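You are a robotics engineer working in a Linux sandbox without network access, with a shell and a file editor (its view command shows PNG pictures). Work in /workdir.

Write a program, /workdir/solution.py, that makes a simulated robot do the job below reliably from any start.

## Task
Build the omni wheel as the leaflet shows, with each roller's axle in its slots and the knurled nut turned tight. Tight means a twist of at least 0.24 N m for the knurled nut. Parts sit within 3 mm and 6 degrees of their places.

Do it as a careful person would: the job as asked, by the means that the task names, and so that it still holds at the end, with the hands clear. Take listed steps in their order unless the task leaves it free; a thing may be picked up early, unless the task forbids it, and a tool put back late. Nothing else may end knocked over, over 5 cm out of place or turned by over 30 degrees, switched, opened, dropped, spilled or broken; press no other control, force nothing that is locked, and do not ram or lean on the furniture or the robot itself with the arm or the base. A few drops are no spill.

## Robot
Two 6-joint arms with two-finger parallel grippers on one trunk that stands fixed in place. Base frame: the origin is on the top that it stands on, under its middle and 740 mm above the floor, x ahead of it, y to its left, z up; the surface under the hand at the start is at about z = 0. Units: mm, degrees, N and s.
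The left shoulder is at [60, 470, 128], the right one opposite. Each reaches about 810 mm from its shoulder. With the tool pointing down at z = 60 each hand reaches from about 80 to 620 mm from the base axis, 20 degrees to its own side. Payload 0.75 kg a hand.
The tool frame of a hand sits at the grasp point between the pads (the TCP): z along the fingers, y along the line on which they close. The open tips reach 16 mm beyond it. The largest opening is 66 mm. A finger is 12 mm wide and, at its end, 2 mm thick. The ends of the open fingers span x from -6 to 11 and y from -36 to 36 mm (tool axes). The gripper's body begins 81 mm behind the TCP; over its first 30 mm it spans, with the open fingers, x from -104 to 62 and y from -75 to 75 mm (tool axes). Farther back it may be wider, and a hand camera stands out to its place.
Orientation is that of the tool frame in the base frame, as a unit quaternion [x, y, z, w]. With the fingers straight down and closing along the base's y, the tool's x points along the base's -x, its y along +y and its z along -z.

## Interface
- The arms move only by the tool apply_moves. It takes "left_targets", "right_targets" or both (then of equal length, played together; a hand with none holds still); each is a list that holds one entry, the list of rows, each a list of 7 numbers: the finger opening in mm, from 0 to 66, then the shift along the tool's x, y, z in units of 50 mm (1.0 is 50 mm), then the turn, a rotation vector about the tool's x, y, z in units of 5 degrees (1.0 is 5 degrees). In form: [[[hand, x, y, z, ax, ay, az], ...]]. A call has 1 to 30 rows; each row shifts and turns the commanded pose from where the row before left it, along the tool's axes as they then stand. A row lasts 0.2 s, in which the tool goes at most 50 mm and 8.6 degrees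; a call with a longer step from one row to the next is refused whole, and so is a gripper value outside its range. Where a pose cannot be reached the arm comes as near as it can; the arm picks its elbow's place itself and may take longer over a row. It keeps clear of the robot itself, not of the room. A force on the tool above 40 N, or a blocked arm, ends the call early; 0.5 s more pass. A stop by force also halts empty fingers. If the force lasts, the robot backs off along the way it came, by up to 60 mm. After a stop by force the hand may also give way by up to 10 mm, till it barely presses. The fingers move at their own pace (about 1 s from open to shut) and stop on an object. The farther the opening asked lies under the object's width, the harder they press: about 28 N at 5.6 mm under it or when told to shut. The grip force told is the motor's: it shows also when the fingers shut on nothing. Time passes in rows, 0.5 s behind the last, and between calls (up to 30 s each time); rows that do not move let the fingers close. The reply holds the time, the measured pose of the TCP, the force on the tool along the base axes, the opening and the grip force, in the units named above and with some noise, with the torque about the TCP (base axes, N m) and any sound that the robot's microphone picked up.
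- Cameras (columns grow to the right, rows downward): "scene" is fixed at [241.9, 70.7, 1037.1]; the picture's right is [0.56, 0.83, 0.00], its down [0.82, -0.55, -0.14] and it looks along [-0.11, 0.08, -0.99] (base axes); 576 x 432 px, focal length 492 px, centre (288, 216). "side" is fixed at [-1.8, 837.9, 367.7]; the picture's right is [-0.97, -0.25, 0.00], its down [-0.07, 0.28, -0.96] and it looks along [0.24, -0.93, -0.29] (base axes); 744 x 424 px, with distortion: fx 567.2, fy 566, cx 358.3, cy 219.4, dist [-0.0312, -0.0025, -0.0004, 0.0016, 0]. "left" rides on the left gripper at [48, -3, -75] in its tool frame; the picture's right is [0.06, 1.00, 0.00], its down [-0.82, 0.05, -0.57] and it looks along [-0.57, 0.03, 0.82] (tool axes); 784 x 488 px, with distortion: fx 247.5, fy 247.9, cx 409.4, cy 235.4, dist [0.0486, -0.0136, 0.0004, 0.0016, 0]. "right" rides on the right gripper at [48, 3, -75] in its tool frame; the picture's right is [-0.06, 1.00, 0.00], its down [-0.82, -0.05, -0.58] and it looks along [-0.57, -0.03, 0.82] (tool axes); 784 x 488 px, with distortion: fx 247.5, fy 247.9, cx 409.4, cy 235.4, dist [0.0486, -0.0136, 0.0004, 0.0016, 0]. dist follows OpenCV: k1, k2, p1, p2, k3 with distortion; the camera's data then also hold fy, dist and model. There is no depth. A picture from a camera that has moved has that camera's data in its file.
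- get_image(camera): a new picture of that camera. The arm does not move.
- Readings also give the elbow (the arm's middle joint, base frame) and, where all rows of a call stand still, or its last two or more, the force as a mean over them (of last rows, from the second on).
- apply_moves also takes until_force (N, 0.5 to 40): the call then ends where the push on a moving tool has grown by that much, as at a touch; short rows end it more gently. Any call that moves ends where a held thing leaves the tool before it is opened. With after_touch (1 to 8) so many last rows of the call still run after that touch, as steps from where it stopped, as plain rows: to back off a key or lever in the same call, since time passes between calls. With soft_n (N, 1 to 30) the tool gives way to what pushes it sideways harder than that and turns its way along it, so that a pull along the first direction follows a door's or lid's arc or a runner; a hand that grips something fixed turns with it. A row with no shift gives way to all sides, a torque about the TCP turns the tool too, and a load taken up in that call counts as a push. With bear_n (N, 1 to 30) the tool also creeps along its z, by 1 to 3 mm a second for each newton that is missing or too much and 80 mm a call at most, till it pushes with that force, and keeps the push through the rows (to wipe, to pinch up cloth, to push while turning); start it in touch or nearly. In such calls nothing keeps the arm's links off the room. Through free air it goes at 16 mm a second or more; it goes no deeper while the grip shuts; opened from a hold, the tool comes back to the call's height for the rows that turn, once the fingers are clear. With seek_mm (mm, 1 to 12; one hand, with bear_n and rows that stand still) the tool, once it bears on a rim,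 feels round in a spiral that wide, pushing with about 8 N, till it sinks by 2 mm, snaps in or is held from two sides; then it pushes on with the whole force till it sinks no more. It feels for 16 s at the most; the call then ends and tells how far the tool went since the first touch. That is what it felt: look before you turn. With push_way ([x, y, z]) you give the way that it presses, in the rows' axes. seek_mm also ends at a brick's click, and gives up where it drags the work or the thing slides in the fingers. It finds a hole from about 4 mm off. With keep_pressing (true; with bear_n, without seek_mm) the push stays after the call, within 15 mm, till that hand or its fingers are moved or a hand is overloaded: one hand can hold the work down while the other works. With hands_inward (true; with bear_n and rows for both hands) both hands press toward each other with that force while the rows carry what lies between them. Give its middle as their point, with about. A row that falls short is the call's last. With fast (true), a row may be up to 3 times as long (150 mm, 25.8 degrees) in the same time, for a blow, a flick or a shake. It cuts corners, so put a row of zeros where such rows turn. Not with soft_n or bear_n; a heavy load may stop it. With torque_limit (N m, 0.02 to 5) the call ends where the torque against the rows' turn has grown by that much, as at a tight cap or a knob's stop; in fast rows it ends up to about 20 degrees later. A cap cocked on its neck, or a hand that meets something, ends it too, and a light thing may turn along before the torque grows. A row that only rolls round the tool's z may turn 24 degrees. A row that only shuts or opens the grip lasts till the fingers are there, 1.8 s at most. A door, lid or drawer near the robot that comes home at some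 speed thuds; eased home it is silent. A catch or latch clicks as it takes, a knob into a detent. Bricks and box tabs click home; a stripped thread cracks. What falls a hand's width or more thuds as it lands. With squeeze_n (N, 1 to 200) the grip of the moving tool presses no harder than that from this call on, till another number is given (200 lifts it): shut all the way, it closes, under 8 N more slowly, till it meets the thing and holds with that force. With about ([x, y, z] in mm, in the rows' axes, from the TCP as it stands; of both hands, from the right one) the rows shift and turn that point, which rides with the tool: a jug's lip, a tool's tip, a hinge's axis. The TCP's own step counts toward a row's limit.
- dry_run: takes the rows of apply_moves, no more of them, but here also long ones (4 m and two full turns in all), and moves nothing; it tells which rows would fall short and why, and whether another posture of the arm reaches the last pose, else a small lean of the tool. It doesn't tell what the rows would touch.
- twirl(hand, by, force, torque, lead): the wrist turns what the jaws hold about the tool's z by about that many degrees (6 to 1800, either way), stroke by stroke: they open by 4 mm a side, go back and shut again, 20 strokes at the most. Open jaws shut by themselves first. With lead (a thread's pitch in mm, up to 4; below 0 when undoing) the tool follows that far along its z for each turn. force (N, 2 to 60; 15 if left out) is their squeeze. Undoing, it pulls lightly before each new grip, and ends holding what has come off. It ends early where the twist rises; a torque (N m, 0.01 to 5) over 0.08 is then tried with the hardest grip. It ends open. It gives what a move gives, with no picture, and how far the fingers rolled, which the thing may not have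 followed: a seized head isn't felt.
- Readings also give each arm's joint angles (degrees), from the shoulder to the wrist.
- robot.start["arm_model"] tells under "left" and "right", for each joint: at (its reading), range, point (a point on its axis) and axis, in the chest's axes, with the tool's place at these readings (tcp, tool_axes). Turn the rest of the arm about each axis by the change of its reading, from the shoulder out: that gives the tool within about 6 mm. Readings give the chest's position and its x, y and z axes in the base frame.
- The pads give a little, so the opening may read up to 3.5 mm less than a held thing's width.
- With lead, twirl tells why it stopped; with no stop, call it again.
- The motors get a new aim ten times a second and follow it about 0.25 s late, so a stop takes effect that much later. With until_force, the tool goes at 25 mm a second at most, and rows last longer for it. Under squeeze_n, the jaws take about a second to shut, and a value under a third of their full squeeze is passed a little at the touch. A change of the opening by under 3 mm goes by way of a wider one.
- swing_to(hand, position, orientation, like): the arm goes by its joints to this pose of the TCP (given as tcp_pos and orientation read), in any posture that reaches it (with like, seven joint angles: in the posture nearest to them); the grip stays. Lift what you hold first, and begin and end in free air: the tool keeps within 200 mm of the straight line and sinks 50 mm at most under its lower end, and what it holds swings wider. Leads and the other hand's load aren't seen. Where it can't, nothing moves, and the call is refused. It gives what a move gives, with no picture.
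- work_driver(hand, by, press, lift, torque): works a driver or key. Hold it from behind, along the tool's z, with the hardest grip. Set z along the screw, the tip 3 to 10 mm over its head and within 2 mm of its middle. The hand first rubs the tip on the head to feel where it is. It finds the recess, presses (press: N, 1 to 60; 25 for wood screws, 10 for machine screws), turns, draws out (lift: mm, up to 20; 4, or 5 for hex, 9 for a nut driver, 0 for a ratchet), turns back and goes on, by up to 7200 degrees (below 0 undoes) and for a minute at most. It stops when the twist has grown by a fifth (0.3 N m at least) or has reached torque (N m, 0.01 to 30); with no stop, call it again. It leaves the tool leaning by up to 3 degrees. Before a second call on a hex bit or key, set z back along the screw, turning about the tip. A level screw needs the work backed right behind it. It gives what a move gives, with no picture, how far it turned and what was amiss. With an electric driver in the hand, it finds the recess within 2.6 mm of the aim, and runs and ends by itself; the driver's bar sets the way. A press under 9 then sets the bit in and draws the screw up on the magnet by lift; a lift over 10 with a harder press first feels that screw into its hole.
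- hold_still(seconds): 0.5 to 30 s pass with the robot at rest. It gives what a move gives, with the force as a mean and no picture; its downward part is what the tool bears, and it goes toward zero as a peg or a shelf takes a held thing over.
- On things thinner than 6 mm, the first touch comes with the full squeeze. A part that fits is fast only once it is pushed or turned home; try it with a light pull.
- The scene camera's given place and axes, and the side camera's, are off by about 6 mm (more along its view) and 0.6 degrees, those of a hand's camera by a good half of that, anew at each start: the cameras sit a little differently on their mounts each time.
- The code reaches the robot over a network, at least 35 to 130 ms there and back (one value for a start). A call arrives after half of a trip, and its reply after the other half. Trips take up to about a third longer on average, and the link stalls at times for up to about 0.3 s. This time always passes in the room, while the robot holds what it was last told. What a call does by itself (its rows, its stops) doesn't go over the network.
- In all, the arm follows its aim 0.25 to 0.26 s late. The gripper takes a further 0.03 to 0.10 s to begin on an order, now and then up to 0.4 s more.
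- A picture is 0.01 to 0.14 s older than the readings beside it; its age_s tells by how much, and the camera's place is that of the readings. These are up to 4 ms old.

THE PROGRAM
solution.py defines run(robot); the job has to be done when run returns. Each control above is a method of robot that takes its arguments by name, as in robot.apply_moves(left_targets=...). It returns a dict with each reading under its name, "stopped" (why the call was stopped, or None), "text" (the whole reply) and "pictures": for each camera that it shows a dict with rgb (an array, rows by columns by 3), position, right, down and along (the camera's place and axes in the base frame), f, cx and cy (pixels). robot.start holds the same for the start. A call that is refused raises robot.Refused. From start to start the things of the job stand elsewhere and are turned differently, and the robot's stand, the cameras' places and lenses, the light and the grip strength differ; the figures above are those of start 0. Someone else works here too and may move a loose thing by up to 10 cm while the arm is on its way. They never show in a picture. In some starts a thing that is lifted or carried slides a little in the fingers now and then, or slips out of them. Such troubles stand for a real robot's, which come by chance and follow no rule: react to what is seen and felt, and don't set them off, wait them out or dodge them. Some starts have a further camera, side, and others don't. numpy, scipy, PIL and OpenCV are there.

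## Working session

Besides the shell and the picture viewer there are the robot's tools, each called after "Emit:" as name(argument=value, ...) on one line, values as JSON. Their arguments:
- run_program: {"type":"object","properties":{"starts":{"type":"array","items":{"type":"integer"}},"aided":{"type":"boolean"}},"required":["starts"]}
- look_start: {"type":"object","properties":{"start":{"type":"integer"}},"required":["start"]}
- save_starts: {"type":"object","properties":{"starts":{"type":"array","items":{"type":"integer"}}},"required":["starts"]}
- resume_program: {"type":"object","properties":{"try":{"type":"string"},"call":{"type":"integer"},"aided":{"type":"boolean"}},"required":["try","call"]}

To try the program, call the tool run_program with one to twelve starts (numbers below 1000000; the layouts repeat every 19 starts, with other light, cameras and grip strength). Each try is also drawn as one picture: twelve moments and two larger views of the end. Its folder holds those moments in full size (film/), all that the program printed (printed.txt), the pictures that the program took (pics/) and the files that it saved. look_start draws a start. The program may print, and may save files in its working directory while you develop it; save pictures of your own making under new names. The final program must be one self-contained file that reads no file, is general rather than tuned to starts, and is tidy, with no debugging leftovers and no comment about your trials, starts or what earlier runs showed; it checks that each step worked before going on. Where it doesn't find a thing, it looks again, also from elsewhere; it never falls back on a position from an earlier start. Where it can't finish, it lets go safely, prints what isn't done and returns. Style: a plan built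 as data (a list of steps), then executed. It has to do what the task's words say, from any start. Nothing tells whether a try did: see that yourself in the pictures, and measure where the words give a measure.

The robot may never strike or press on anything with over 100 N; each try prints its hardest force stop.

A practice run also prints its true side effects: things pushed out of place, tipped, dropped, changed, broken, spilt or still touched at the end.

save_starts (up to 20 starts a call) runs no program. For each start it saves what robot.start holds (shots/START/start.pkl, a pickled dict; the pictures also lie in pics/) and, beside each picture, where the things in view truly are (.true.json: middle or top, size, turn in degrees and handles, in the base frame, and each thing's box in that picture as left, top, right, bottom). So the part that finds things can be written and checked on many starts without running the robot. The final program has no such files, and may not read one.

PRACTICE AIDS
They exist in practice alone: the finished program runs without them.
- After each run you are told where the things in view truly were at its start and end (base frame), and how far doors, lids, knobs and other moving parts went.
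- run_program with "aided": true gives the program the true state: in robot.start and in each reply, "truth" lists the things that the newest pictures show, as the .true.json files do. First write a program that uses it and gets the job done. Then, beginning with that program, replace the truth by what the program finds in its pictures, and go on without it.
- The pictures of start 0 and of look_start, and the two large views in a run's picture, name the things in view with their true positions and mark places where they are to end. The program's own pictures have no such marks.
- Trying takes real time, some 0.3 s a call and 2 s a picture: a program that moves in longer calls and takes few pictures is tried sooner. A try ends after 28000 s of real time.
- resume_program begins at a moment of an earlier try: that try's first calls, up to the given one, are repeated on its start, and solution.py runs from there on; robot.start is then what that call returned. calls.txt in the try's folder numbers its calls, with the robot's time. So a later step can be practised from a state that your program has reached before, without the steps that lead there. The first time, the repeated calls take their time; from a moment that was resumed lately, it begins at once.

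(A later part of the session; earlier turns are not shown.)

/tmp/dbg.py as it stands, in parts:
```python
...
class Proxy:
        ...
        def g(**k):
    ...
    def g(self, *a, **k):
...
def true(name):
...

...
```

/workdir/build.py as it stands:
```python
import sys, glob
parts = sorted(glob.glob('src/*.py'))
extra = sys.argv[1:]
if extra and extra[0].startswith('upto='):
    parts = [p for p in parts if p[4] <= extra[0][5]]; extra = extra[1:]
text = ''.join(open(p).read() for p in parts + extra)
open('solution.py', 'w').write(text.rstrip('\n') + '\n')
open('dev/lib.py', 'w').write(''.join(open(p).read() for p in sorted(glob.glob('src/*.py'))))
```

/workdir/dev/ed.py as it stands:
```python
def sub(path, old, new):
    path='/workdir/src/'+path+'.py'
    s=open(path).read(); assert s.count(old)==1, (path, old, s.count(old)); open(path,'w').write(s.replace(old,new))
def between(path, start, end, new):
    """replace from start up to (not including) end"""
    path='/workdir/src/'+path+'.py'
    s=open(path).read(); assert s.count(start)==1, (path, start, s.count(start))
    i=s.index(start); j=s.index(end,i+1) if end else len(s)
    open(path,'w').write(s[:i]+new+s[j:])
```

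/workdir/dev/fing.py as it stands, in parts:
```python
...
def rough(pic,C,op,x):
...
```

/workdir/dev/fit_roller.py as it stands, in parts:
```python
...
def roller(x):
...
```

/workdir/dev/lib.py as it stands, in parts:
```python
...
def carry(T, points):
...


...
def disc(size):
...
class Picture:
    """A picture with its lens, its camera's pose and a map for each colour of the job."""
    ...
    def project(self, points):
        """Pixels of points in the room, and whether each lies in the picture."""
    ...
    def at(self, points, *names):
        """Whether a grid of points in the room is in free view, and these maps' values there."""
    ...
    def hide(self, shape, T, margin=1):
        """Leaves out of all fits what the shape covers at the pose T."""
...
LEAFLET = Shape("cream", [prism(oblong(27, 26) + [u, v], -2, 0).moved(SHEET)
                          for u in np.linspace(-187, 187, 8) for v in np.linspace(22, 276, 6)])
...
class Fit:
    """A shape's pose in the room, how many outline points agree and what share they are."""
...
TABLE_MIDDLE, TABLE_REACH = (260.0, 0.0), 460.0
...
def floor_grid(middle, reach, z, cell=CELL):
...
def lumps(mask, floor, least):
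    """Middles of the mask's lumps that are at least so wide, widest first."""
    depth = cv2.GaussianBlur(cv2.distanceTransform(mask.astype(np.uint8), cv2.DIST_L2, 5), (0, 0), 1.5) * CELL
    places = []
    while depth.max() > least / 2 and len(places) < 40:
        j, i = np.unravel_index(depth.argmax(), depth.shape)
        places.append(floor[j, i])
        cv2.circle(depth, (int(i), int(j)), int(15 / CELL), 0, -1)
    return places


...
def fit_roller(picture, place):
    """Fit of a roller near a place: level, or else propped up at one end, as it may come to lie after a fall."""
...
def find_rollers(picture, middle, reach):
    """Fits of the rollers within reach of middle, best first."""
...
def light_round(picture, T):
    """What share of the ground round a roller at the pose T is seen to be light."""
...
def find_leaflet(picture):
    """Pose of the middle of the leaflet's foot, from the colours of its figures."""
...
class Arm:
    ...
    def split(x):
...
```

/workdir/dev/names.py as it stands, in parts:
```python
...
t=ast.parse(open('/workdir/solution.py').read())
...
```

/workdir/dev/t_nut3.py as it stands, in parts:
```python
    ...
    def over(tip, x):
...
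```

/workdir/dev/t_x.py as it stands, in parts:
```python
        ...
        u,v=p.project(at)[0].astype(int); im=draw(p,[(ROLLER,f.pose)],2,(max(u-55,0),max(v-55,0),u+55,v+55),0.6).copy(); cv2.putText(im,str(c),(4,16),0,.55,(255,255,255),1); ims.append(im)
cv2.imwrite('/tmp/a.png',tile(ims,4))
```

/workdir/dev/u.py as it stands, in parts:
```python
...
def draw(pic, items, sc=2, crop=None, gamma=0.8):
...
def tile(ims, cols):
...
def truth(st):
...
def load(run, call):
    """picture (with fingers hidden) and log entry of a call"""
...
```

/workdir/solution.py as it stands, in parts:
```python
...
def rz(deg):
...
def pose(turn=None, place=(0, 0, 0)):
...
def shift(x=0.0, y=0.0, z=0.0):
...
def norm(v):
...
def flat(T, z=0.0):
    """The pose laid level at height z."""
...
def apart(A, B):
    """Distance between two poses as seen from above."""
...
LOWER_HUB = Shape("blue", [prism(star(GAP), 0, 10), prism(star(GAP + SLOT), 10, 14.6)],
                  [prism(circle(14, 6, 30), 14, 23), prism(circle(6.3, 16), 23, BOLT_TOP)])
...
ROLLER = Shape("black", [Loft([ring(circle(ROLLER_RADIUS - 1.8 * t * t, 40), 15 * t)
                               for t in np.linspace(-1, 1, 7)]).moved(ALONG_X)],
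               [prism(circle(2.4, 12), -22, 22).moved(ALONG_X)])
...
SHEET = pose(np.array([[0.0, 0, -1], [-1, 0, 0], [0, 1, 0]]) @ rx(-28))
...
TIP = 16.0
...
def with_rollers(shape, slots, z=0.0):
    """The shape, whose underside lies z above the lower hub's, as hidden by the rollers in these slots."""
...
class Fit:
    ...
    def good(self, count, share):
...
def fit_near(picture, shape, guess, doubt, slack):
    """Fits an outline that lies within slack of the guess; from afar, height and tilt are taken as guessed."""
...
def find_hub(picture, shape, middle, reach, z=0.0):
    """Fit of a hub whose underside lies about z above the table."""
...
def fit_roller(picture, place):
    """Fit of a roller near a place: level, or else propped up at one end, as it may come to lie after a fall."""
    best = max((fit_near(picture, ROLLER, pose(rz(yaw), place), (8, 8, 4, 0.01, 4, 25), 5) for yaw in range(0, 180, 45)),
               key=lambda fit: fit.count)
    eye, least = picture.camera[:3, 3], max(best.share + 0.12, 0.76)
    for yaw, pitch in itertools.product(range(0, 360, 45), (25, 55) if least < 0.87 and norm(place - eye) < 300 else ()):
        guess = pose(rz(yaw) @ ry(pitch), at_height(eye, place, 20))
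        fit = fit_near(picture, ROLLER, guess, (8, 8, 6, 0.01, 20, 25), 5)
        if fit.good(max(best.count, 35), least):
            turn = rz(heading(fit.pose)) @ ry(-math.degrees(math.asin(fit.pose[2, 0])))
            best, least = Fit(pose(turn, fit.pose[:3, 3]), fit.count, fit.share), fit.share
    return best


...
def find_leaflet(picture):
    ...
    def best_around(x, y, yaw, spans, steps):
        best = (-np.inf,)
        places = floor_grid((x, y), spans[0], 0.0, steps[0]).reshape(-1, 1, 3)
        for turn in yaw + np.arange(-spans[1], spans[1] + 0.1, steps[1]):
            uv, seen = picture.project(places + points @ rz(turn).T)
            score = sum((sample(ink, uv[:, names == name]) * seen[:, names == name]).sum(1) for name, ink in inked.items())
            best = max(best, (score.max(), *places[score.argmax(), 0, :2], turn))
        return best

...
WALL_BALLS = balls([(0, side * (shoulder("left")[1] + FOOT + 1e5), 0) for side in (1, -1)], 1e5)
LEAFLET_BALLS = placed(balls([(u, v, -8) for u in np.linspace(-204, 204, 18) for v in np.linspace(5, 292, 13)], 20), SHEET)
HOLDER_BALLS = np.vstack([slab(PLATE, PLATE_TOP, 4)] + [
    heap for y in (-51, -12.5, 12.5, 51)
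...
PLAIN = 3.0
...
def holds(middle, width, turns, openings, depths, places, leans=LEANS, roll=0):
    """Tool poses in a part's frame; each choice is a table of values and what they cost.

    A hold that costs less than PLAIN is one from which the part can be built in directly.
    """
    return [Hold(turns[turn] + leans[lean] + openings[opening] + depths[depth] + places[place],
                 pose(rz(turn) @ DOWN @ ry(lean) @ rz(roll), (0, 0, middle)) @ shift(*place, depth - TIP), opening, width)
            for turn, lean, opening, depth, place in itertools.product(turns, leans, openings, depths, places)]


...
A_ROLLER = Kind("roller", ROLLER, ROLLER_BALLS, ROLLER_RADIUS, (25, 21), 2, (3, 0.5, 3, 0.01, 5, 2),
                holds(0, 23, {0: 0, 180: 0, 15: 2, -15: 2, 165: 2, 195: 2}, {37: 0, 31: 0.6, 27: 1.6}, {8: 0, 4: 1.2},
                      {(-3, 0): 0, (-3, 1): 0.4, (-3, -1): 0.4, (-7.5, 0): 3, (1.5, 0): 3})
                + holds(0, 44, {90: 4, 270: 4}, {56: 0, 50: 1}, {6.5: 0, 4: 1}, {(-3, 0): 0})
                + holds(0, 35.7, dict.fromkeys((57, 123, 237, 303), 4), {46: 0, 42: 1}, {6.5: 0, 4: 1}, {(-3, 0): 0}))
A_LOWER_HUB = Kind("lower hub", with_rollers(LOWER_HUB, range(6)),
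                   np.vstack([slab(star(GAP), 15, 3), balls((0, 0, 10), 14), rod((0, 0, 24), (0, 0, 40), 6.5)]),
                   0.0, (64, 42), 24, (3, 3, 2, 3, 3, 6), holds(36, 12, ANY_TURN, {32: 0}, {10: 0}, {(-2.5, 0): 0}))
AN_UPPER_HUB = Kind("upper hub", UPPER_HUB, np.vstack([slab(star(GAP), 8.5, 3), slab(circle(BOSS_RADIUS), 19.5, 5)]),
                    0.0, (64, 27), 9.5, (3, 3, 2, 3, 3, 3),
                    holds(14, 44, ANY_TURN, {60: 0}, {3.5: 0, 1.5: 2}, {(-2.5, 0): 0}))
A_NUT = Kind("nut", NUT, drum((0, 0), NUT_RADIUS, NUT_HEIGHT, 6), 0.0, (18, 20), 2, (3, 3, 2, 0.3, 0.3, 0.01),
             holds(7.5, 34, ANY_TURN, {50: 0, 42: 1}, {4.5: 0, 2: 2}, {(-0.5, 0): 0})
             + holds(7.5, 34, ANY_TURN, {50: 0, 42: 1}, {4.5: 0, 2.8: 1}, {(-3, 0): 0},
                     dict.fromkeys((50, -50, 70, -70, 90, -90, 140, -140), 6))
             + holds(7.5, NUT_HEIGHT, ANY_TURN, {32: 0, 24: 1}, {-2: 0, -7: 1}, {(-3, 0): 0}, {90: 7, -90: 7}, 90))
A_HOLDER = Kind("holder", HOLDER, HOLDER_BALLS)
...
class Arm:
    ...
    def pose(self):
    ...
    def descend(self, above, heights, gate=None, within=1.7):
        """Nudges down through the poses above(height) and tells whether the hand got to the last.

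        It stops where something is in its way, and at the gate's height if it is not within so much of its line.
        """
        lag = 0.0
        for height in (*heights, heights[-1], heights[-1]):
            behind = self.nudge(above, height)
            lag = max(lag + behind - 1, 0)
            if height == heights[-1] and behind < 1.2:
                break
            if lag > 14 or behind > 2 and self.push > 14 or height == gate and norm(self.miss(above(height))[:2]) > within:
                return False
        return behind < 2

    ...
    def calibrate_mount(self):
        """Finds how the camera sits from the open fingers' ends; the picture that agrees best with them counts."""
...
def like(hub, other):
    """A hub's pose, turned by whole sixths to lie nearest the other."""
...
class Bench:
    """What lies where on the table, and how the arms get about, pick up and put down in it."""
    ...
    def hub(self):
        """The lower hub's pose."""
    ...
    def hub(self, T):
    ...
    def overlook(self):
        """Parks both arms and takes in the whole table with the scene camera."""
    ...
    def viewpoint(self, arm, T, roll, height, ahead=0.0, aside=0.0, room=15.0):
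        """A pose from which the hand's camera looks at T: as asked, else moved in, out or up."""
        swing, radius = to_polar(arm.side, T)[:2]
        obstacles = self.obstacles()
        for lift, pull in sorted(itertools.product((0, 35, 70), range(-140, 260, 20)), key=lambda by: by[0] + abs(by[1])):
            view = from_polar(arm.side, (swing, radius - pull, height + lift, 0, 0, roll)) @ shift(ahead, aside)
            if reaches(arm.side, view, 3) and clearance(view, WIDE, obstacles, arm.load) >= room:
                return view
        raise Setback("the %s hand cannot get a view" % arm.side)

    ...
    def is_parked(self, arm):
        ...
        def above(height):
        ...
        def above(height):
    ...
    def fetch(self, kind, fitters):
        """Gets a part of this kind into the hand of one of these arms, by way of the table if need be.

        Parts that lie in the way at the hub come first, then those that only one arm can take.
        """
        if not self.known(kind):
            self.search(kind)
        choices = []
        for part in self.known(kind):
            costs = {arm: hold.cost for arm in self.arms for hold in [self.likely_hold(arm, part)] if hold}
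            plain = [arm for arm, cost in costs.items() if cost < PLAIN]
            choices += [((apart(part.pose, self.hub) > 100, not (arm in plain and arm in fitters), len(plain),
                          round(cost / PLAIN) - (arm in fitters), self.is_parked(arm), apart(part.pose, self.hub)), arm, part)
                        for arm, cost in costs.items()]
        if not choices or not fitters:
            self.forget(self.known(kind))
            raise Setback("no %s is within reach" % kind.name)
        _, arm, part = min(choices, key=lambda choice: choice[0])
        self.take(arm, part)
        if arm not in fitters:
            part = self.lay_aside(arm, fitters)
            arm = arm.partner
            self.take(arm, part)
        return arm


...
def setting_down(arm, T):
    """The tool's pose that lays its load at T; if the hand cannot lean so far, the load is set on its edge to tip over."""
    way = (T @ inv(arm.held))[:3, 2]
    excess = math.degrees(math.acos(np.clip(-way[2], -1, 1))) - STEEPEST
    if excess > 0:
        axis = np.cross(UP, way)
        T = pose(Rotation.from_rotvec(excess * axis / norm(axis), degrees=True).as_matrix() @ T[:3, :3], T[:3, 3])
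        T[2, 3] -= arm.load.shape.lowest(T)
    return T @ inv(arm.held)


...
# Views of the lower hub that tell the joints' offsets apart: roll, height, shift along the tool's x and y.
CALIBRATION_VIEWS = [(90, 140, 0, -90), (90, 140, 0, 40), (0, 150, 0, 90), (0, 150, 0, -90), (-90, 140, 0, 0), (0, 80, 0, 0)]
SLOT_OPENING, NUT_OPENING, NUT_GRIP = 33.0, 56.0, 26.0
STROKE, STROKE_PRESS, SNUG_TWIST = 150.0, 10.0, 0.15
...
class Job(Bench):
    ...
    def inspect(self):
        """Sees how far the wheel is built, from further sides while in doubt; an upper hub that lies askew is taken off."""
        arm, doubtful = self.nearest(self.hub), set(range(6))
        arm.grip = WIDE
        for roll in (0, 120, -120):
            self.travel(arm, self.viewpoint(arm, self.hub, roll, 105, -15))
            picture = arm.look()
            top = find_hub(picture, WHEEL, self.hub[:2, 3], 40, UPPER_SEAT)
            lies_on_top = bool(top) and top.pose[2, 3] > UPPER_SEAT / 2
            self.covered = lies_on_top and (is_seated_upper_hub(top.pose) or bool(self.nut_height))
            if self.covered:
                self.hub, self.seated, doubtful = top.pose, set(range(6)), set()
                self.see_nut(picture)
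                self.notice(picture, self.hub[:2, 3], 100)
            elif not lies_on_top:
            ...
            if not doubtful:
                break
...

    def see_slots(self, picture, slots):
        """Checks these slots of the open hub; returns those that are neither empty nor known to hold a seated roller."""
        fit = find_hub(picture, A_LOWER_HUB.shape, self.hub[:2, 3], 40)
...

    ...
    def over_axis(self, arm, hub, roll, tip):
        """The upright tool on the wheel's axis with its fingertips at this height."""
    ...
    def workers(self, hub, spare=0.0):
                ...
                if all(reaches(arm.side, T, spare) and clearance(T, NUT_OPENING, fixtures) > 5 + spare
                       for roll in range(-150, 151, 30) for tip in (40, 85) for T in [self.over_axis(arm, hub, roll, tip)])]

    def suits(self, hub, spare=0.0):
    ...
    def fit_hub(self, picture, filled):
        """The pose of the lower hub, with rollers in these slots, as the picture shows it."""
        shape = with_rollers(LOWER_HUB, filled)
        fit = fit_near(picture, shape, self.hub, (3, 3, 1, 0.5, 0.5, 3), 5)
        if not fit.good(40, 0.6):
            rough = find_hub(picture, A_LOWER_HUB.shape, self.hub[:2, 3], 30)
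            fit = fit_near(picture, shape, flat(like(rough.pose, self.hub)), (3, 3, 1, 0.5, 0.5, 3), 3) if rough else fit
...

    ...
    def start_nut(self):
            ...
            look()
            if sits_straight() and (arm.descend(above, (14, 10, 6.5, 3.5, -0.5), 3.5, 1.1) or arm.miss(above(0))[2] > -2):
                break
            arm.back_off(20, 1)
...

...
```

Emit:
save_starts(starts=[300,301,302,303,304,305,306,307,308,309,310,311,312,313,314,315,316,317,318,319])

```text
shots/300: start.pkl, pics/000_scene.true.json, pics/000_right.true.json, pics/000_left.true.json, pics/000_side.true.json
shots/301: start.pkl, pics/000_scene.true.json, pics/000_right.true.json, pics/000_left.true.json, pics/000_side.true.json
shots/302: start.pkl, pics/000_scene.true.json, pics/000_right.true.json, pics/000_left.true.json, pics/000_side.true.json
shots/303: start.pkl, pics/000_scene.true.json, pics/000_right.true.json, pics/000_left.true.json, pics/000_side.true.json
shots/304: start.pkl, pics/000_scene.true.json, pics/000_right.true.json, pics/000_left.true.json, pics/000_side.true.json
shots/305: start.pkl, pics/000_scene.true.json, pics/000_right.true.json, pics/000_left.true.json, pics/000_side.true.json
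shots/306: start.pkl, pics/000_scene.true.json, pics/000_right.true.json, pics/000_left.true.json, pics/000_side.true.json
shots/307: start.pkl, pics/000_scene.true.json, pics/000_right.true.json, pics/000_left.true.json, pics/000_side.true.json
shots/308: start.pkl, pics/000_scene.true.json, pics/000_right.true.json, pics/000_left.true.json, pics/000_side.true.json
shots/309: start.pkl, pics/000_scene.true.json, pics/000_right.true.json, pics/000_left.true.json, pics/000_side.true.json
shots/310: start.pkl, pics/000_scene.true.json, pics/000_right.true.json, pics/000_left.true.json, pics/000_side.true.json
shots/311: start.pkl, pics/000_scene.true.json, pics/000_right.true.json, pics/000_left.true.json, pics/000_side.true.json
shots/312: start.pkl, pics/000_scene.true.json, pics/000_right.true.json, pics/000_left.true.json, pics/000_side.true.json
shots/313: start.pkl, pics/000_scene.true.json, pics/000_right.true.json, pics/000_left.true.json, pics/000_side.true.json
shots/314: start.pkl, pics/000_scene.true.json, pics/000_right.true.json, pics/000_left.true.json, pics/000_side.true.json
shots/315: start.pkl, pics/000_scene.true.json, pics/000_right.true.json, pics/000_left.true.json, pics/000_side.true.json
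shots/316: start.pkl, pics/000_scene.true.json, pics/000_right.true.json, pics/000_left.true.json, pics/000_side.true.json
shots/317: start.pkl, pics/000_scene.true.json, pics/000_right.true.json, pics/000_left.true.json, pics/000_side.true.json
shots/318: start.pkl, pics/000_scene.true.json, pics/000_right.true.json, pics/000_left.true.json, pics/000_side.true.json
shots/319: start.pkl, pics/000_scene.true.json, pics/000_right.true.json, pics/000_left.true.json, pics/000_side.true.json
```

Emit:
save_starts(starts=[320,321,322,323,324,325,326,327,328,329,330,331,332,333,334,335,336,337,338,339])

```text
shots/320: start.pkl, pics/000_scene.true.json, pics/000_right.true.json, pics/000_left.true.json, pics/000_side.true.json
shots/321: start.pkl, pics/000_scene.true.json, pics/000_right.true.json, pics/000_left.true.json, pics/000_side.true.json
shots/322: start.pkl, pics/000_scene.true.json, pics/000_right.true.json, pics/000_left.true.json, pics/000_side.true.json
shots/323: start.pkl, pics/000_scene.true.json, pics/000_right.true.json, pics/000_left.true.json, pics/000_side.true.json
shots/324: start.pkl, pics/000_scene.true.json, pics/000_right.true.json, pics/000_left.true.json, pics/000_side.true.json
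shots/325: start.pkl, pics/000_scene.true.json, pics/000_right.true.json, pics/000_left.true.json, pics/000_side.true.json
shots/326: start.pkl, pics/000_scene.true.json, pics/000_right.true.json, pics/000_left.true.json, pics/000_side.true.json
shots/327: start.pkl, pics/000_scene.true.json, pics/000_right.true.json, pics/000_left.true.json, pics/000_side.true.json
shots/328: start.pkl, pics/000_scene.true.json, pics/000_right.true.json, pics/000_left.true.json, pics/000_side.true.json
shots/329: start.pkl, pics/000_scene.true.json, pics/000_right.true.json, pics/000_left.true.json, pics/000_side.true.json
shots/330: start.pkl, pics/000_scene.true.json, pics/000_right.true.json, pics/000_left.true.json, pics/000_side.true.json
shots/331: start.pkl, pics/000_scene.true.json, pics/000_right.true.json, pics/000_left.true.json, pics/000_side.true.json
shots/332: start.pkl, pics/000_scene.true.json, pics/000_right.true.json, pics/000_left.true.json, pics/000_side.true.json
shots/333: start.pkl, pics/000_scene.true.json, pics/000_right.true.json, pics/000_left.true.json, pics/000_side.true.json
shots/334: start.pkl, pics/000_scene.true.json, pics/000_right.true.json, pics/000_left.true.json, pics/000_side.true.json
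shots/335: start.pkl, pics/000_scene.true.json, pics/000_right.true.json, pics/000_left.true.json, pics/000_side.true.json
shots/336: start.pkl, pics/000_scene.true.json, pics/000_right.true.json, pics/000_left.true.json, pics/000_side.true.json
shots/337: start.pkl, pics/000_scene.true.json, pics/000_right.true.json, pics/000_left.true.json, pics/000_side.true.json
shots/338: start.pkl, pics/000_scene.true.json, pics/000_right.true.json, pics/000_left.true.json, pics/000_side.true.json
shots/339: start.pkl, pics/000_scene.true.json, pics/000_right.true.json, pics/000_left.true.json, pics/000_side.true.json
```

Emit:
save_starts(starts=[340,341,342,343,344,345,346,347,348,349,350,351,352,353,354,355,356,357,358,359])

```text
shots/340: start.pkl, pics/000_scene.true.json, pics/000_right.true.json, pics/000_left.true.json, pics/000_side.true.json
shots/341: start.pkl, pics/000_scene.true.json, pics/000_right.true.json, pics/000_left.true.json, pics/000_side.true.json
shots/342: start.pkl, pics/000_scene.true.json, pics/000_right.true.json, pics/000_left.true.json, pics/000_side.true.json
shots/343: start.pkl, pics/000_scene.true.json, pics/000_right.true.json, pics/000_left.true.json, pics/000_side.true.json
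shots/344: start.pkl, pics/000_scene.true.json, pics/000_right.true.json, pics/000_left.true.json, pics/000_side.true.json
shots/345: start.pkl, pics/000_scene.true.json, pics/000_right.true.json, pics/000_left.true.json, pics/000_side.true.json
shots/346: start.pkl, pics/000_scene.true.json, pics/000_right.true.json, pics/000_left.true.json, pics/000_side.true.json
shots/347: start.pkl, pics/000_scene.true.json, pics/000_right.true.json, pics/000_left.true.json, pics/000_side.true.json
shots/348: start.pkl, pics/000_scene.true.json, pics/000_right.true.json, pics/000_left.true.json, pics/000_side.true.json
shots/349: start.pkl, pics/000_scene.true.json, pics/000_right.true.json, pics/000_left.true.json, pics/000_side.true.json
shots/350: start.pkl, pics/000_scene.true.json, pics/000_right.true.json, pics/000_left.true.json, pics/000_side.true.json
shots/351: start.pkl, pics/000_scene.true.json, pics/000_right.true.json, pics/000_left.true.json, pics/000_side.true.json
shots/352: start.pkl, pics/000_scene.true.json, pics/000_right.true.json, pics/000_left.true.json, pics/000_side.true.json
shots/353: start.pkl, pics/000_scene.true.json, pics/000_right.true.json, pics/000_left.true.json, pics/000_side.true.json
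shots/354: start.pkl, pics/000_scene.true.json, pics/000_right.true.json, pics/000_left.true.json, pics/000_side.true.json
shots/355: start.pkl, pics/000_scene.true.json, pics/000_right.true.json, pics/000_left.true.json, pics/000_side.true.json
shots/356: start.pkl, pics/000_scene.true.json, pics/000_right.true.json, pics/000_left.true.json, pics/000_side.true.json
shots/357: start.pkl, pics/000_scene.true.json, pics/000_right.true.json, pics/000_left.true.json, pics/000_side.true.json
shots/358: start.pkl, pics/000_scene.true.json, pics/000_right.true.json, pics/000_left.true.json, pics/000_side.true.json
shots/359: start.pkl, pics/000_scene.true.json, pics/000_right.true.json, pics/000_left.true.json, pics/000_side.true.json
```

```bash
cd /workdir && cat > /tmp/e8.py <<'EOF'
import sys; sys.path.insert(0,'dev')
from ed import *
sub('c_search','''    best = max((fit_near(picture, ROLLER, pose(rz(yaw), place), (8, 8, 4, 0.01, 4, 25), 5) for yaw in range(0, 180, 45)),
               key=lambda fit: fit.count)
''','''    best = max((fit_near(picture, ROLLER, pose(rz(yaw), place), (8, 8, 4, 0.01, 4, 25), 5)
                for yaw in range(0, 180, 45)), key=lambda fit: fit.count)
''')
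sub('c_search','''    for yaw, pitch in itertools.product(range(0, 360, 45), (25, 55) if least < 0.87 and norm(place - eye) < 300 else ()):
''','''    if least >= 0.87 or norm(place - eye) >= 300:
        return best
    for yaw, pitch in itertools.product(range(0, 360, 45), (25, 55)):
''')
sub('c_search','''seen[:, names == name]).sum(1) for name, ink in inked.items())''','''seen[:, names == name]).sum(1)
                        for name, ink in inked.items())''')
sub('d_room','''for u in np.linspace(-204, 204, 18) for v in np.linspace(5, 292, 13)], 20), SHEET)''','''for u in np.linspace(-204, 204, 18)
                              for v in np.linspace(5, 292, 13)], 20), SHEET)''')
sub('d_room','''@ shift(*place, depth - TIP), opening, width)''','''@ shift(*place, depth - TIP),
                 opening, width)''')
sub('e_arm','''            if lag > 14 or behind > 2 and self.push > 14 or height == gate and norm(self.miss(above(height))[:2]) > within:
''','''            blocked = lag > 14 or behind > 2 and self.push > 14
            if blocked or height == gate and norm(self.miss(above(height))[:2]) > within:
''')
sub('f_bench','''        for lift, pull in sorted(itertools.product((0, 35, 70), range(-140, 260, 20)), key=lambda by: by[0] + abs(by[1])):
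''','''        changes = itertools.product((0, 35, 70), range(-140, 260, 20))
        for lift, pull in sorted(changes, key=lambda change: np.abs(change).sum()):
''')
between('f_bench','''            choices += [((apart(part.pose, self.hub) > 100''','''        if not choices''','''            distance = apart(part.pose, self.hub)
            for arm, cost in costs.items():
                rank = (distance > 100, not (arm in plain and arm in fitters), len(plain),
                        round(cost / PLAIN) - (arm in fitters), self.is_parked(arm), distance)
                choices.append((rank, arm, part))
''')
sub('f_bench','''"""The tool's pose that lays its load at T; if the hand cannot lean so far, the load is set on its edge to tip over."""''','''"""The tool's pose that lays its load at T, or, if the hand cannot lean so far, sets it on its edge to tip over."""''')
sub('g_job','''CALIBRATION_VIEWS = [(90, 140, 0, -90), (90, 140, 0, 40), (0, 150, 0, 90), (0, 150, 0, -90), (-90, 140, 0, 0), (0, 80, 0, 0)]''','''CALIBRATION_VIEWS = [(90, 140, 0, -90), (90, 140, 0, 40), (0, 150, 0, 90),
                     (0, 150, 0, -90), (-90, 140, 0, 0), (0, 80, 0, 0)]''')
sub('g_job','''"""Sees how far the wheel is built, from further sides while in doubt; an upper hub that lies askew is taken off."""''','''"""Sees how far the wheel is built, from more sides while in doubt; takes off an upper hub that lies askew."""''')
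sub('g_job','''"""Checks these slots of the open hub; returns those that are neither empty nor known to hold a seated roller."""''','''"""Checks these slots of the open hub; returns those that are neither empty nor hold a seated roller."""''')
sub('g_job','''                       for roll in range(-150, 151, 30) for tip in (40, 85) for T in [self.over_axis(arm, hub, roll, tip)])]''','''                       for roll in range(-150, 151, 30) for tip in (40, 85)
                       for T in [self.over_axis(arm, hub, roll, tip)])]''')
between('g_job','''        shape = with_rollers(LOWER_HUB, filled)''','''        if not fit.good(40, 0.6):
            raise''','''        shape, doubt = with_rollers(LOWER_HUB, filled), (3, 3, 1, 0.5, 0.5, 3)
        fit = fit_near(picture, shape, self.hub, doubt, 5)
        if not fit.good(40, 0.6) and (rough := find_hub(picture, A_LOWER_HUB.shape, self.hub[:2, 3], 30)):
            fit = fit_near(picture, shape, flat(like(rough.pose, self.hub)), doubt, 3)
''')
sub('g_job','''(arm.descend(above, (14, 10, 6.5, 3.5, -0.5), 3.5, 1.1) or arm.miss(above(0))[2] > -2):''','''(arm.descend(above, (14, 10, 6.5, 3.5, -0.5), 3.5, 1.1)
                                    or arm.miss(above(0))[2] > -2):''')
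EOF
python3 /tmp/e8.py && python3 build.py && awk 'length>120' solution.py; python3 dev/names.py
cat > dev/t_sc.py <<'EOF'
from u import *
class R: pass
NAMES={A_ROLLER:'roller',A_LOWER_HUB:'lower hub',AN_UPPER_HUB:'upper hub',A_NUT:'knurled nut',A_HOLDER:'roller holder'}
for st in range(int(sys.argv[1]),int(sys.argv[2])):
    r=R(); r.start=pickle.load(open(f'/workdir/shots/{st}/start.pkl','rb')); P=r.start['pictures']
    r.get_image=lambda camera:{'pictures':P}
    b=Bench(r); b.park=lambda arm:None; seen=b.overlook()
    for a in b.arms: a.calibrate_mount()
    T=json.load(open(f'/workdir/shots/{st}/pics/000_scene.true.json'))['things']; al=truth(st)+truth(st%19)
    miss=[t['name'][:9]+str(t['centre'][:2]) for t in T if t['name'] in NAMES.values() and t['name']!='roller holder' and not any(NAMES[p.kind]==t['name'] and norm(p.pose[:2,3]-t['centre'][:2])<30 for p in seen)]
    ph=[p.kind.name+str(p.pose[:2,3].round()) for p in seen if not any(NAMES[p.kind]==t['name'] and norm(p.pose[:2,3]-t['centre'][:2])<30 for t in al)]
    lf=[t for t in al if t['name']=='leaflet']; le=None if b.leaflet is None or not lf else round(norm(b.leaflet[:2,3]-(np.array(lf[0]['centre'][:2])-96*rz(lf[0]['yaw']+90)[:2,0])))
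    print(st,'L%d'%(st%19),'%.2f %.2f'%tuple(a.mount_share for a in b.arms),'lf',le,'bin',np.min(b.bin,0).round().astype(int) if len(b.bin) else None,'MISS' if miss else '',*miss,'PH' if ph else '',*ph,flush=True)
EOF
cd dev; (python3 t_sc.py 300 330 > /tmp/a.txt & python3 t_sc.py 330 360 > /tmp/b.txt; wait); cat /tmp/a.txt /tmp/b.txt | sed 's/\.0//g' | sort -k2,2V | cut -c1-150
```

```text
undefined set()
unused ['_', 'run'] set()
attrs? []
long []
304 L0 0.99 0.83 lf 3 bin [378 432]  
323 L0 0.98 0.94 lf 9 bin [370 426]  
342 L0 0.77 0.90 lf 7 bin [388 424] MISS roller[246, 99] 
305 L1 0.93 0.94 lf 8 bin [452 418] MISS roller[397, 234] roller[384, 286] 
324 L1 0.96 0.91 lf 12 bin [410 416] MISS roller[281, 262] upper hub[138, -259] 
343 L1 0.99 0.93 lf 13 bin [430 446] MISS upper hub[138, -259] PH roller[233. 493.]
306 L2 0.99 0.97 lf 10 bin [448 444] MISS roller[446, 269] 
325 L2 0.96 10 lf 8 bin [484 424] MISS roller[433, 109] 
344 L2 0.92 0.91 lf 4 bin [486 466] MISS roller[446, 269] roller[130, 34] 
307 L3 0.87 10 lf 18 bin [342 442]  
326 L3 0.84 10 lf 12 bin [320 418]  
345 L3 0.95 10 lf 17 bin [352 426] MISS roller[-51, 155] 
308 L4 0.99 10 lf 3 bin [576 474] MISS roller[93, 150] roller[336, 121] roller[191, 48] roller[345, 355] 
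327 L4 0.96 0.95 lf 9 bin [722 446] MISS roller[345, 355] roller[424, 209] knurled n[313, -312] 
346 L4 10 0.99 lf 11 bin [492 414] MISS roller[345, 355] roller[424, 209] PH roller[ 388. -158.]
309 L5 0.98 0.99 lf 7 bin [466 324] MISS roller[360, -287] roller[332, 238] 
328 L5 0.95 0.97 lf 1 bin [486 332] MISS roller[401, 263] roller[332, 238] 
347 L5 0.91 10 lf 13 bin [698 330] MISS roller[375, 11] upper hub[210, -348] 
310 L6 0.99 10 lf 16 bin [444 474] MISS upper hub[213, -140] PH roller[264. 347.]
329 L6 10 0.97 lf 17 bin [424 496] MISS roller[371, 217] roller[431, 243] 
348 L6 10 0.96 lf 11 bin [414 482]  
311 L7 10 0.95 lf 6 bin [484 434] MISS knurled n[224, -337] PH roller[ 174. -116.]
330 L7 10 0.92 lf 11 bin [460 436] MISS roller[444, 264] PH roller[410. 268.] roller[421. -98.]
349 L7 0.91 0.96 lf 10 bin [494 444]  PH roller[470. 301.]
312 L8 0.98 0.97 lf 17 bin [376 378]  
331 L8 10 0.91 lf 9 bin [376 386]  
350 L8 0.99 0.97 lf 9 bin [374 380] MISS roller[44, 226] 
313 L9 0.97 10 lf 16 bin [444 512]  
332 L9 0.97 0.92 lf 5 bin [428 474] MISS roller[348, 122] knurled n[390, -135] 
351 L9 0.92 0.90 lf 12 bin [418 478]  PH roller[244. -61.]
314 L10 0.84 0.88 lf 5 bin [428 382] MISS upper hub[253, -263] 
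333 L10 0.81 10 lf 4 bin [430 372]  
352 L10 0.83 0.98 lf 18 bin [446 392]  
315 L11 0.99 0.99 lf 13 bin [664 368] MISS roller[276, 316] roller[86, -30] roller[455, 247] 
334 L11 10 0.96 lf 21 bin [448 384] MISS roller[276, 316] roller[455, 247] 
353 L11 0.99 0.93 lf 8 bin [416 386] MISS roller[276, 316] upper hub[275, -174] 
316 L12 0.96 0.92 lf 23 bin [592 484] MISS roller[104, 341] roller[368, 74] roller[360, 125] roller[172, 373] 
335 L12 0.98 0.91 lf 17 bin [446 496]  PH roller[309. -75.] roller[271. 470.]
354 L12 0.97 0.89 lf 7 bin [424 486] MISS roller[368, 73] roller[360, 124] roller[125, 172] roller[494, 308] 
317 L13 10 0.94 lf 13 bin [462 440]  PH roller[251. 324.]
336 L13 10 0.97 lf 9 bin [478 442] MISS upper hub[309, -154] PH roller[305. 293.] roller[284. -95.]
355 L13 10 0.94 lf 10 bin [478 410] MISS roller[512, 216] upper hub[309, -154] PH roller[306. 246.]
318 L14 0.99 0.94 lf 7 bin [516 350] MISS roller[515, 190] PH roller[ 456. -183.]
337 L14 0.93 0.99 lf 13 bin [494 330] MISS roller[515, 190] roller[455, -40] PH roller[403.  80.]
356 L14 10 10 lf 10 bin [522 360] MISS roller[515, 190] 
300 L15 0.95 0.97 lf 12 bin [552 440]  
319 L15 0.80 0.97 lf 9 bin [488 444]  PH roller[461. -66.]
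338 L15 0.99 0.97 lf 16 bin [594 440] MISS knurled n[393, -280] 
357 L15 10 0.99 lf 8 bin [472 426] MISS roller[212, 102] roller[376, 344] roller[418, 164] 
301 L16 0.87 0.89 lf 4 bin [478 426] MISS upper hub[337, -158] PH roller[320. -45.]
320 L16 0.86 10 lf 10 bin [488 460] MISS roller[169, 84] roller[107, 183] PH roller[378.  -9.]
339 L16 0.96 0.89 lf 3 bin [480 428] MISS roller[396, 322] PH roller[335. -44.]
358 L16 0.94 0.97 lf 9 bin [506 432] MISS roller[396, 322] upper hub[337, -158] PH roller[306. -64.]
302 L17 0.99 0.93 lf 4 bin [472 396] MISS roller[435, 270] 
321 L17 10 0.85 lf 13 bin [412 368] MISS roller[2, 122] knurled n[384, -263] PH nut[744. 508.]
340 L17 0.98 0.84 lf 6 bin [458 496] MISS roller[435, 270] knurled n[384, -263] PH roller[ 390. -111.]
359 L17 10 0.91 lf 14 bin [430 364] MISS roller[2, 122] 
303 L18 0.86 0.92 lf 20 bin [484 438]  
322 L18 0.85 0.96 lf 19 bin [528 420] MISS roller[389, 90] 
341 L18 0.89 0.97 lf 12 bin [504 426]  
```

```bash
cd /workdir/dev && python3 - <<'EOF'
from u import *
ims=[]
for st in (308,316,354,357,315,342):
    im=cv2.imread(f'/workdir/shots/{st}/pics/000_scene.png'); T=json.load(open(f'/workdir/shots/{st}/pics/000_scene.true.json'))['things']
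    for t in T:
        if t['name']=='roller':
            k=[v for v in t.values() if isinstance(v,list) and len(v)==4][0]; cv2.rectangle(im,(int(k[0])-3,int(k[1])-3),(int(k[2])+3,int(k[3])+3),(0,255,0),1)
    im=im[60:380,160:560].copy(); cv2.putText(im,str(st),(4,16),0,.55,(0,0,255),1); ims.append(im)
cv2.imwrite('/tmp/a.png',tile(ims,3))
EOF
```

```text
(no output)
```

View /tmp/a.png

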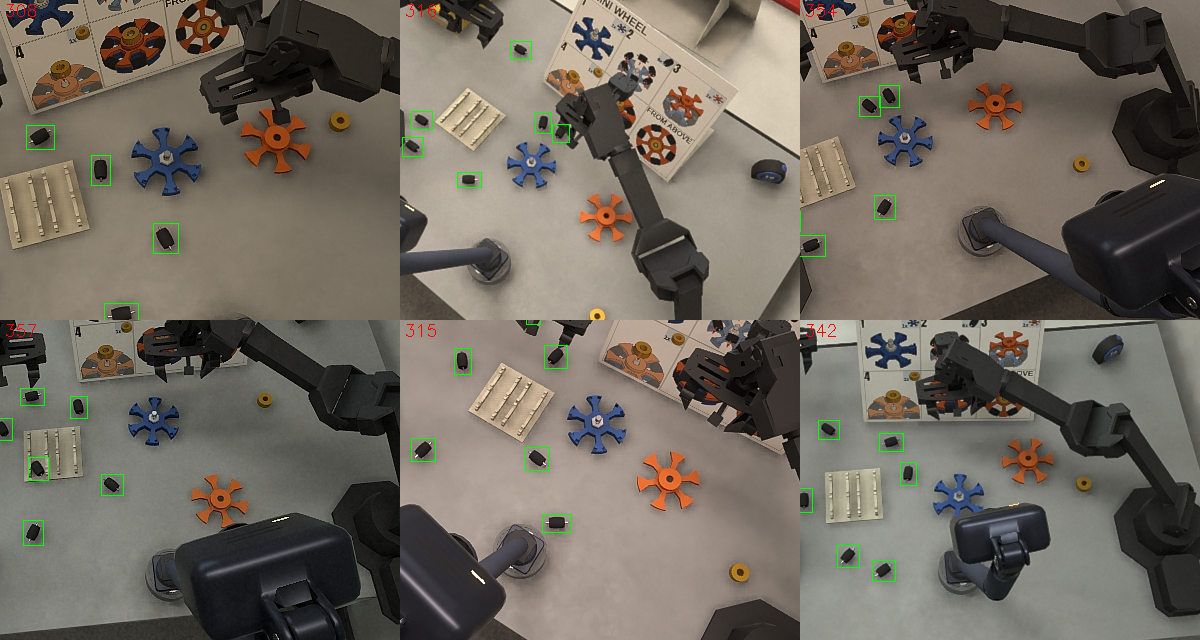

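```bash
cd /workdir && cd dev && cat > t_x.py <<'EOF'
from u import *
class R: pass
for st in map(int,sys.argv[1:]):
    r=R(); r.start=pickle.load(open(f'/workdir/shots/{st}/start.pkl','rb')); P=r.start['pictures']
    r.get_image=lambda camera:{'pictures':P}
    b=Bench(r); b.park=lambda arm:None; seen=b.overlook(); p=Picture(P['scene']); p.hide(LEAFLET,b.leaflet,2)
    F=find_rollers(p,TABLE_MIDDLE,TABLE_REACH)
    for t in json.load(open(f'/workdir/shots/{st}/pics/000_scene.true.json'))['things']:
        if t['name']!='roller' or any(q.kind is A_ROLLER and norm(q.pose[:2,3]-t['centre'][:2])<30 for q in seen): continue
        f=[f for f in F if norm(f.pose[:2,3]-t['centre'][:2])<30]
        if f:
            f=f[0]; g=floor_grid((0,0),30,0); x,y=np.abs(g[...,:2]).transpose(2,0,1); L=p.at(carry(f.pose,g),'light')[1]
            print(st,t['centre'][:2],'fit',f.count,'%.2f'%f.share,'round %.2f'%light_round(p,f.pose),'ring',np.percentile(L[((x>22)|(y>18))&(y<=26)],(25,50)),'body %.2f'%np.median(L[(x<10)&(y<7)]))
        else: print(st,t['centre'][:2],'no fit')
EOF
python3 t_x.py 308 316 354 357 315 342 305 306 309 320 322 328 329 334 337 344 346
```

```text
308 [93.0, 150.0] no fit
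308 [336.0, 121.0] no fit
308 [191.0, 48.0] no fit
308 [345.0, 355.0] no fit
316 [104.0, 341.0] no fit
316 [368.0, 74.0] fit 9 0.60 round 0.46 ring [0.33 0.58] body 0.25
316 [360.0, 125.0] no fit
316 [172.0, 373.0] no fit
354 [368.0, 73.0] no fit
354 [360.0, 124.0] no fit
354 [125.0, 172.0] no fit
354 [494.0, 308.0] fit 11 0.65 round 0.91 ring [0.83 0.94] body 0.33
357 [212.0, 102.0] no fit
357 [376.0, 344.0] no fit
357 [418.0, 164.0] no fit
315 [276.0, 316.0] no fit
315 [86.0, -30.0] no fit
315 [455.0, 247.0] no fit
342 [246.0, 99.0] no fit
305 [397.0, 234.0] fit 17 0.89 round 0.74 ring [0.65 0.72] body 0.24
305 [384.0, 286.0] fit 17 0.85 round 0.56 ring [0.31 0.67] body 0.24
306 [446.0, 269.0] no fit
309 [360.0, -287.0] fit 13 0.76 round 0.71 ring [0.45 0.77] body 0.22
309 [332.0, 238.0] fit 11 0.79 round 0.66 ring [0.45 0.93] body 0.27
320 [169.0, 84.0] no fit
320 [107.0, 183.0] no fit
322 [389.0, 90.0] no fit
328 [401.0, 263.0] no fit
328 [332.0, 238.0] no fit
329 [371.0, 217.0] fit 8 0.62 round 0.57 ring [0.39 0.72] body 0.33
329 [431.0, 243.0] fit 8 0.57 round 0.64 ring [0.4  0.83] body 0.25
334 [276.0, 316.0] no fit
334 [455.0, 247.0] no fit
337 [515.0, 190.0] fit 13 0.87 round 0.65 ring [0.44 0.88] body 0.28
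337 [455.0, -40.0] fit 12 0.86 round 0.63 ring [0.42 0.83] body 0.29
344 [446.0, 269.0] no fit
344 [130.0, 34.0] no fit
346 [345.0, 355.0] fit 20 1.00 round 0.54 ring [0.27 0.7 ] body 0.25
346 [424.0, 209.0] fit 12 0.63 round 0.56 ring [0.39 0.76] body 0.28
```

```bash
cd /workdir/dev && cat > t_x.py <<'EOF'
from u import *
ims=[]
for st,xy in ((308,(336,121)),(308,(191,48)),(354,(125,172)),(357,(212,102)),(357,(418,164)),(315,(86,-30)),(342,(246,99)),(320,(169,84)),(322,(389,90)),(344,(130,34))):
    P=pickle.load(open(f'/workdir/shots/{st}/start.pkl','rb'))['pictures']; p=Picture(P['scene'])
    floor=floor_grid(xy,60,13.); seen,light,black=p.at(floor,'light','black')
    dark=(light<0.6*cv2.morphologyEx(light,cv2.MORPH_CLOSE,disc(27)))&(black>.3); dark=cv2.morphologyEx(dark.astype(np.uint8),cv2.MORPH_OPEN,disc(7))>0
    pl=[q for q in lumps(dark,floor,12) if norm(q[:2]-xy)<25]
    f=fit_roller(p,pl[0]) if pl else Fit(shift(*xy,12))
    u,v=p.project(f.pose[:3,3])[0].astype(int)
    print(st,xy,'lumps',len(pl),f.count,'%.2f'%f.share,'light %.2f black %.2f'%(p.maps['light'][v,u],p.maps['black'][v,u]),p.image[v-1:v+2,u-1:u+2].mean((0,1)).round(),p.image[v+14,u].round(),'dist',round(norm(p.camera[:3,3]-f.pose[:3,3])))
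    ims.append(draw(p,[(ROLLER,f.pose)],6,(u-18,v-18,u+18,v+18),0.6))
cv2.imwrite('/tmp/a.png',tile(ims,5))
EOF
python3 t_x.py
```

```text
308 (336, 121) lumps 1 20 1.00 light 0.29 black 1.00 [36. 33. 29.] [119. 111.  98.] dist 1016
308 (191, 48) lumps 1 21 1.00 light 0.33 black 1.00 [40. 36. 32.] [114. 105.  92.] dist 982
354 (125, 172) lumps 1 17 1.00 light 0.32 black 1.00 [40. 36. 33.] [135. 122. 108.] dist 1012
357 (212, 102) lumps 1 16 1.00 light 0.30 black 1.00 [35. 35. 32.] [128. 128. 121.] dist 1049
357 (418, 164) lumps 1 16 1.00 light 0.30 black 1.00 [33. 34. 33.] [106. 105.  98.] dist 1140
315 (86, -30) lumps 1 17 1.00 light 0.31 black 1.00 [48. 43. 41.] [141. 128. 119.] dist 1042
342 (246, 99) lumps 1 15 1.00 light 0.33 black 1.00 [43. 43. 43.] [133. 135. 130.] dist 1400
320 (169, 84) lumps 1 14 1.00 light 0.33 black 1.00 [51. 49. 46.] [161. 154. 144.] dist 1002
322 (389, 90) lumps 0 0 0.00 light 0.74 black 0.00 [102.  97.  92.] [143. 136. 127.] dist 1105
344 (130, 34) lumps 1 18 1.00 light 0.29 black 1.00 [36. 35. 33.] [113. 110. 103.] dist 992
```

View /tmp/a.png

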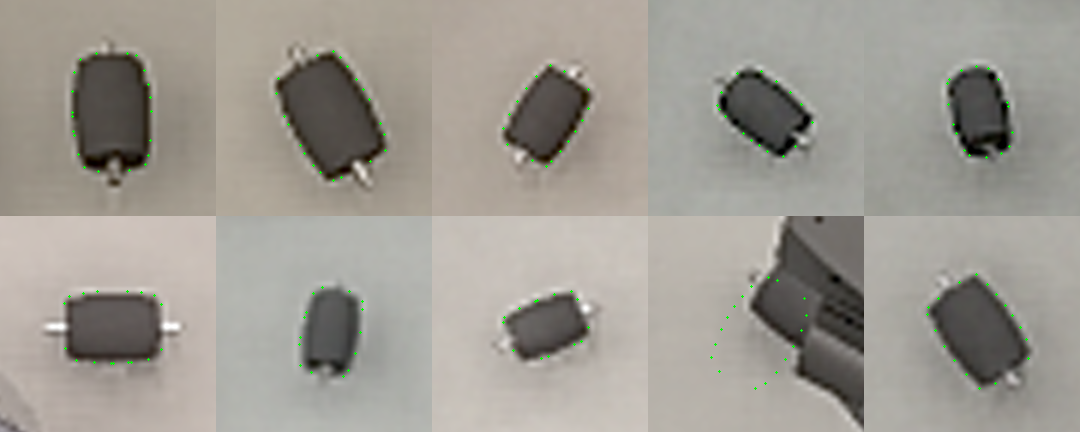

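```bash
cd /workdir && sed -i 's/    while depth.max() > least \/ 2 and len(places) < 40:/    while depth.max() > least \/ 2:/' src/c_search.py && python3 build.py && cd dev && cat > t_x.py <<'EOF'
from u import *
import lib
_l=lib.lumps; N=[]
def l(m,f,least):
    r=_l(m,f,least); N.append(len(r)); return r
lib.lumps=l
t=time.time()
for st in range(300,360,3):
    P=pickle.load(open(f'/workdir/shots/{st}/start.pkl','rb'))['pictures']; p=Picture(P['scene']); p.hide(LEAFLET,find_leaflet(p),2); find_rollers(p,TABLE_MIDDLE,TABLE_REACH)
print('start',sorted(N),(time.time()-t)/20); N.clear()
for d in sorted(glob.glob('/workdir/runs/03[256]_*')):
    L=pickle.load(open(d+'/log.pkl','rb')); c=[e[0] for e in L if e[1]=='scene']
    if not c: continue
    p,e=load(d.split('/')[-1],c[0]); p.hide(LEAFLET,find_leaflet(p),2); find_rollers(p,TABLE_MIDDLE,TABLE_REACH)
print('parked',sorted(N))
EOF
python3 t_x.py; (python3 t_sc.py 300 330 > /tmp/a.txt & python3 t_sc.py 330 360 > /tmp/b.txt; wait); cat /tmp/a.txt /tmp/b.txt | sed 's/MISS/\nMISS/; s/PH/\nPH/' | grep -c ^MISS; for k in MISS PH; do cat /tmp/a.txt /tmp/b.txt | sed 's/MISS/\nMISS/; s/PH/\nPH/' | grep ^$k | grep -o "roller" | wc -l; done
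```

```text
start [16, 35, 39, 41, 45, 52, 53, 53, 57, 59, 60, 64, 67, 69, 74, 77, 79, 85, 90, 91] 3.3149237275123595
parked [7, 7, 9, 12, 13, 14, 15, 15, 15, 15, 15, 16, 17, 17, 18, 21, 22, 23, 25, 25, 25, 25, 26, 26, 26, 26, 27, 28, 30, 30, 34, 36, 38, 39, 47]
35
34
25
```

```bash
cd /workdir && python3 build.py dev/debug.py && python3 dev/names.py | head -1 && cd /tmp/mk && (timeout 300 python3 /workdir/dev/mock.py 2000 2012 /workdir/solution.py 2>&1 | cut -c1-260 | tail -6)
```

```text
undefined set()
ok 12 of 12
```

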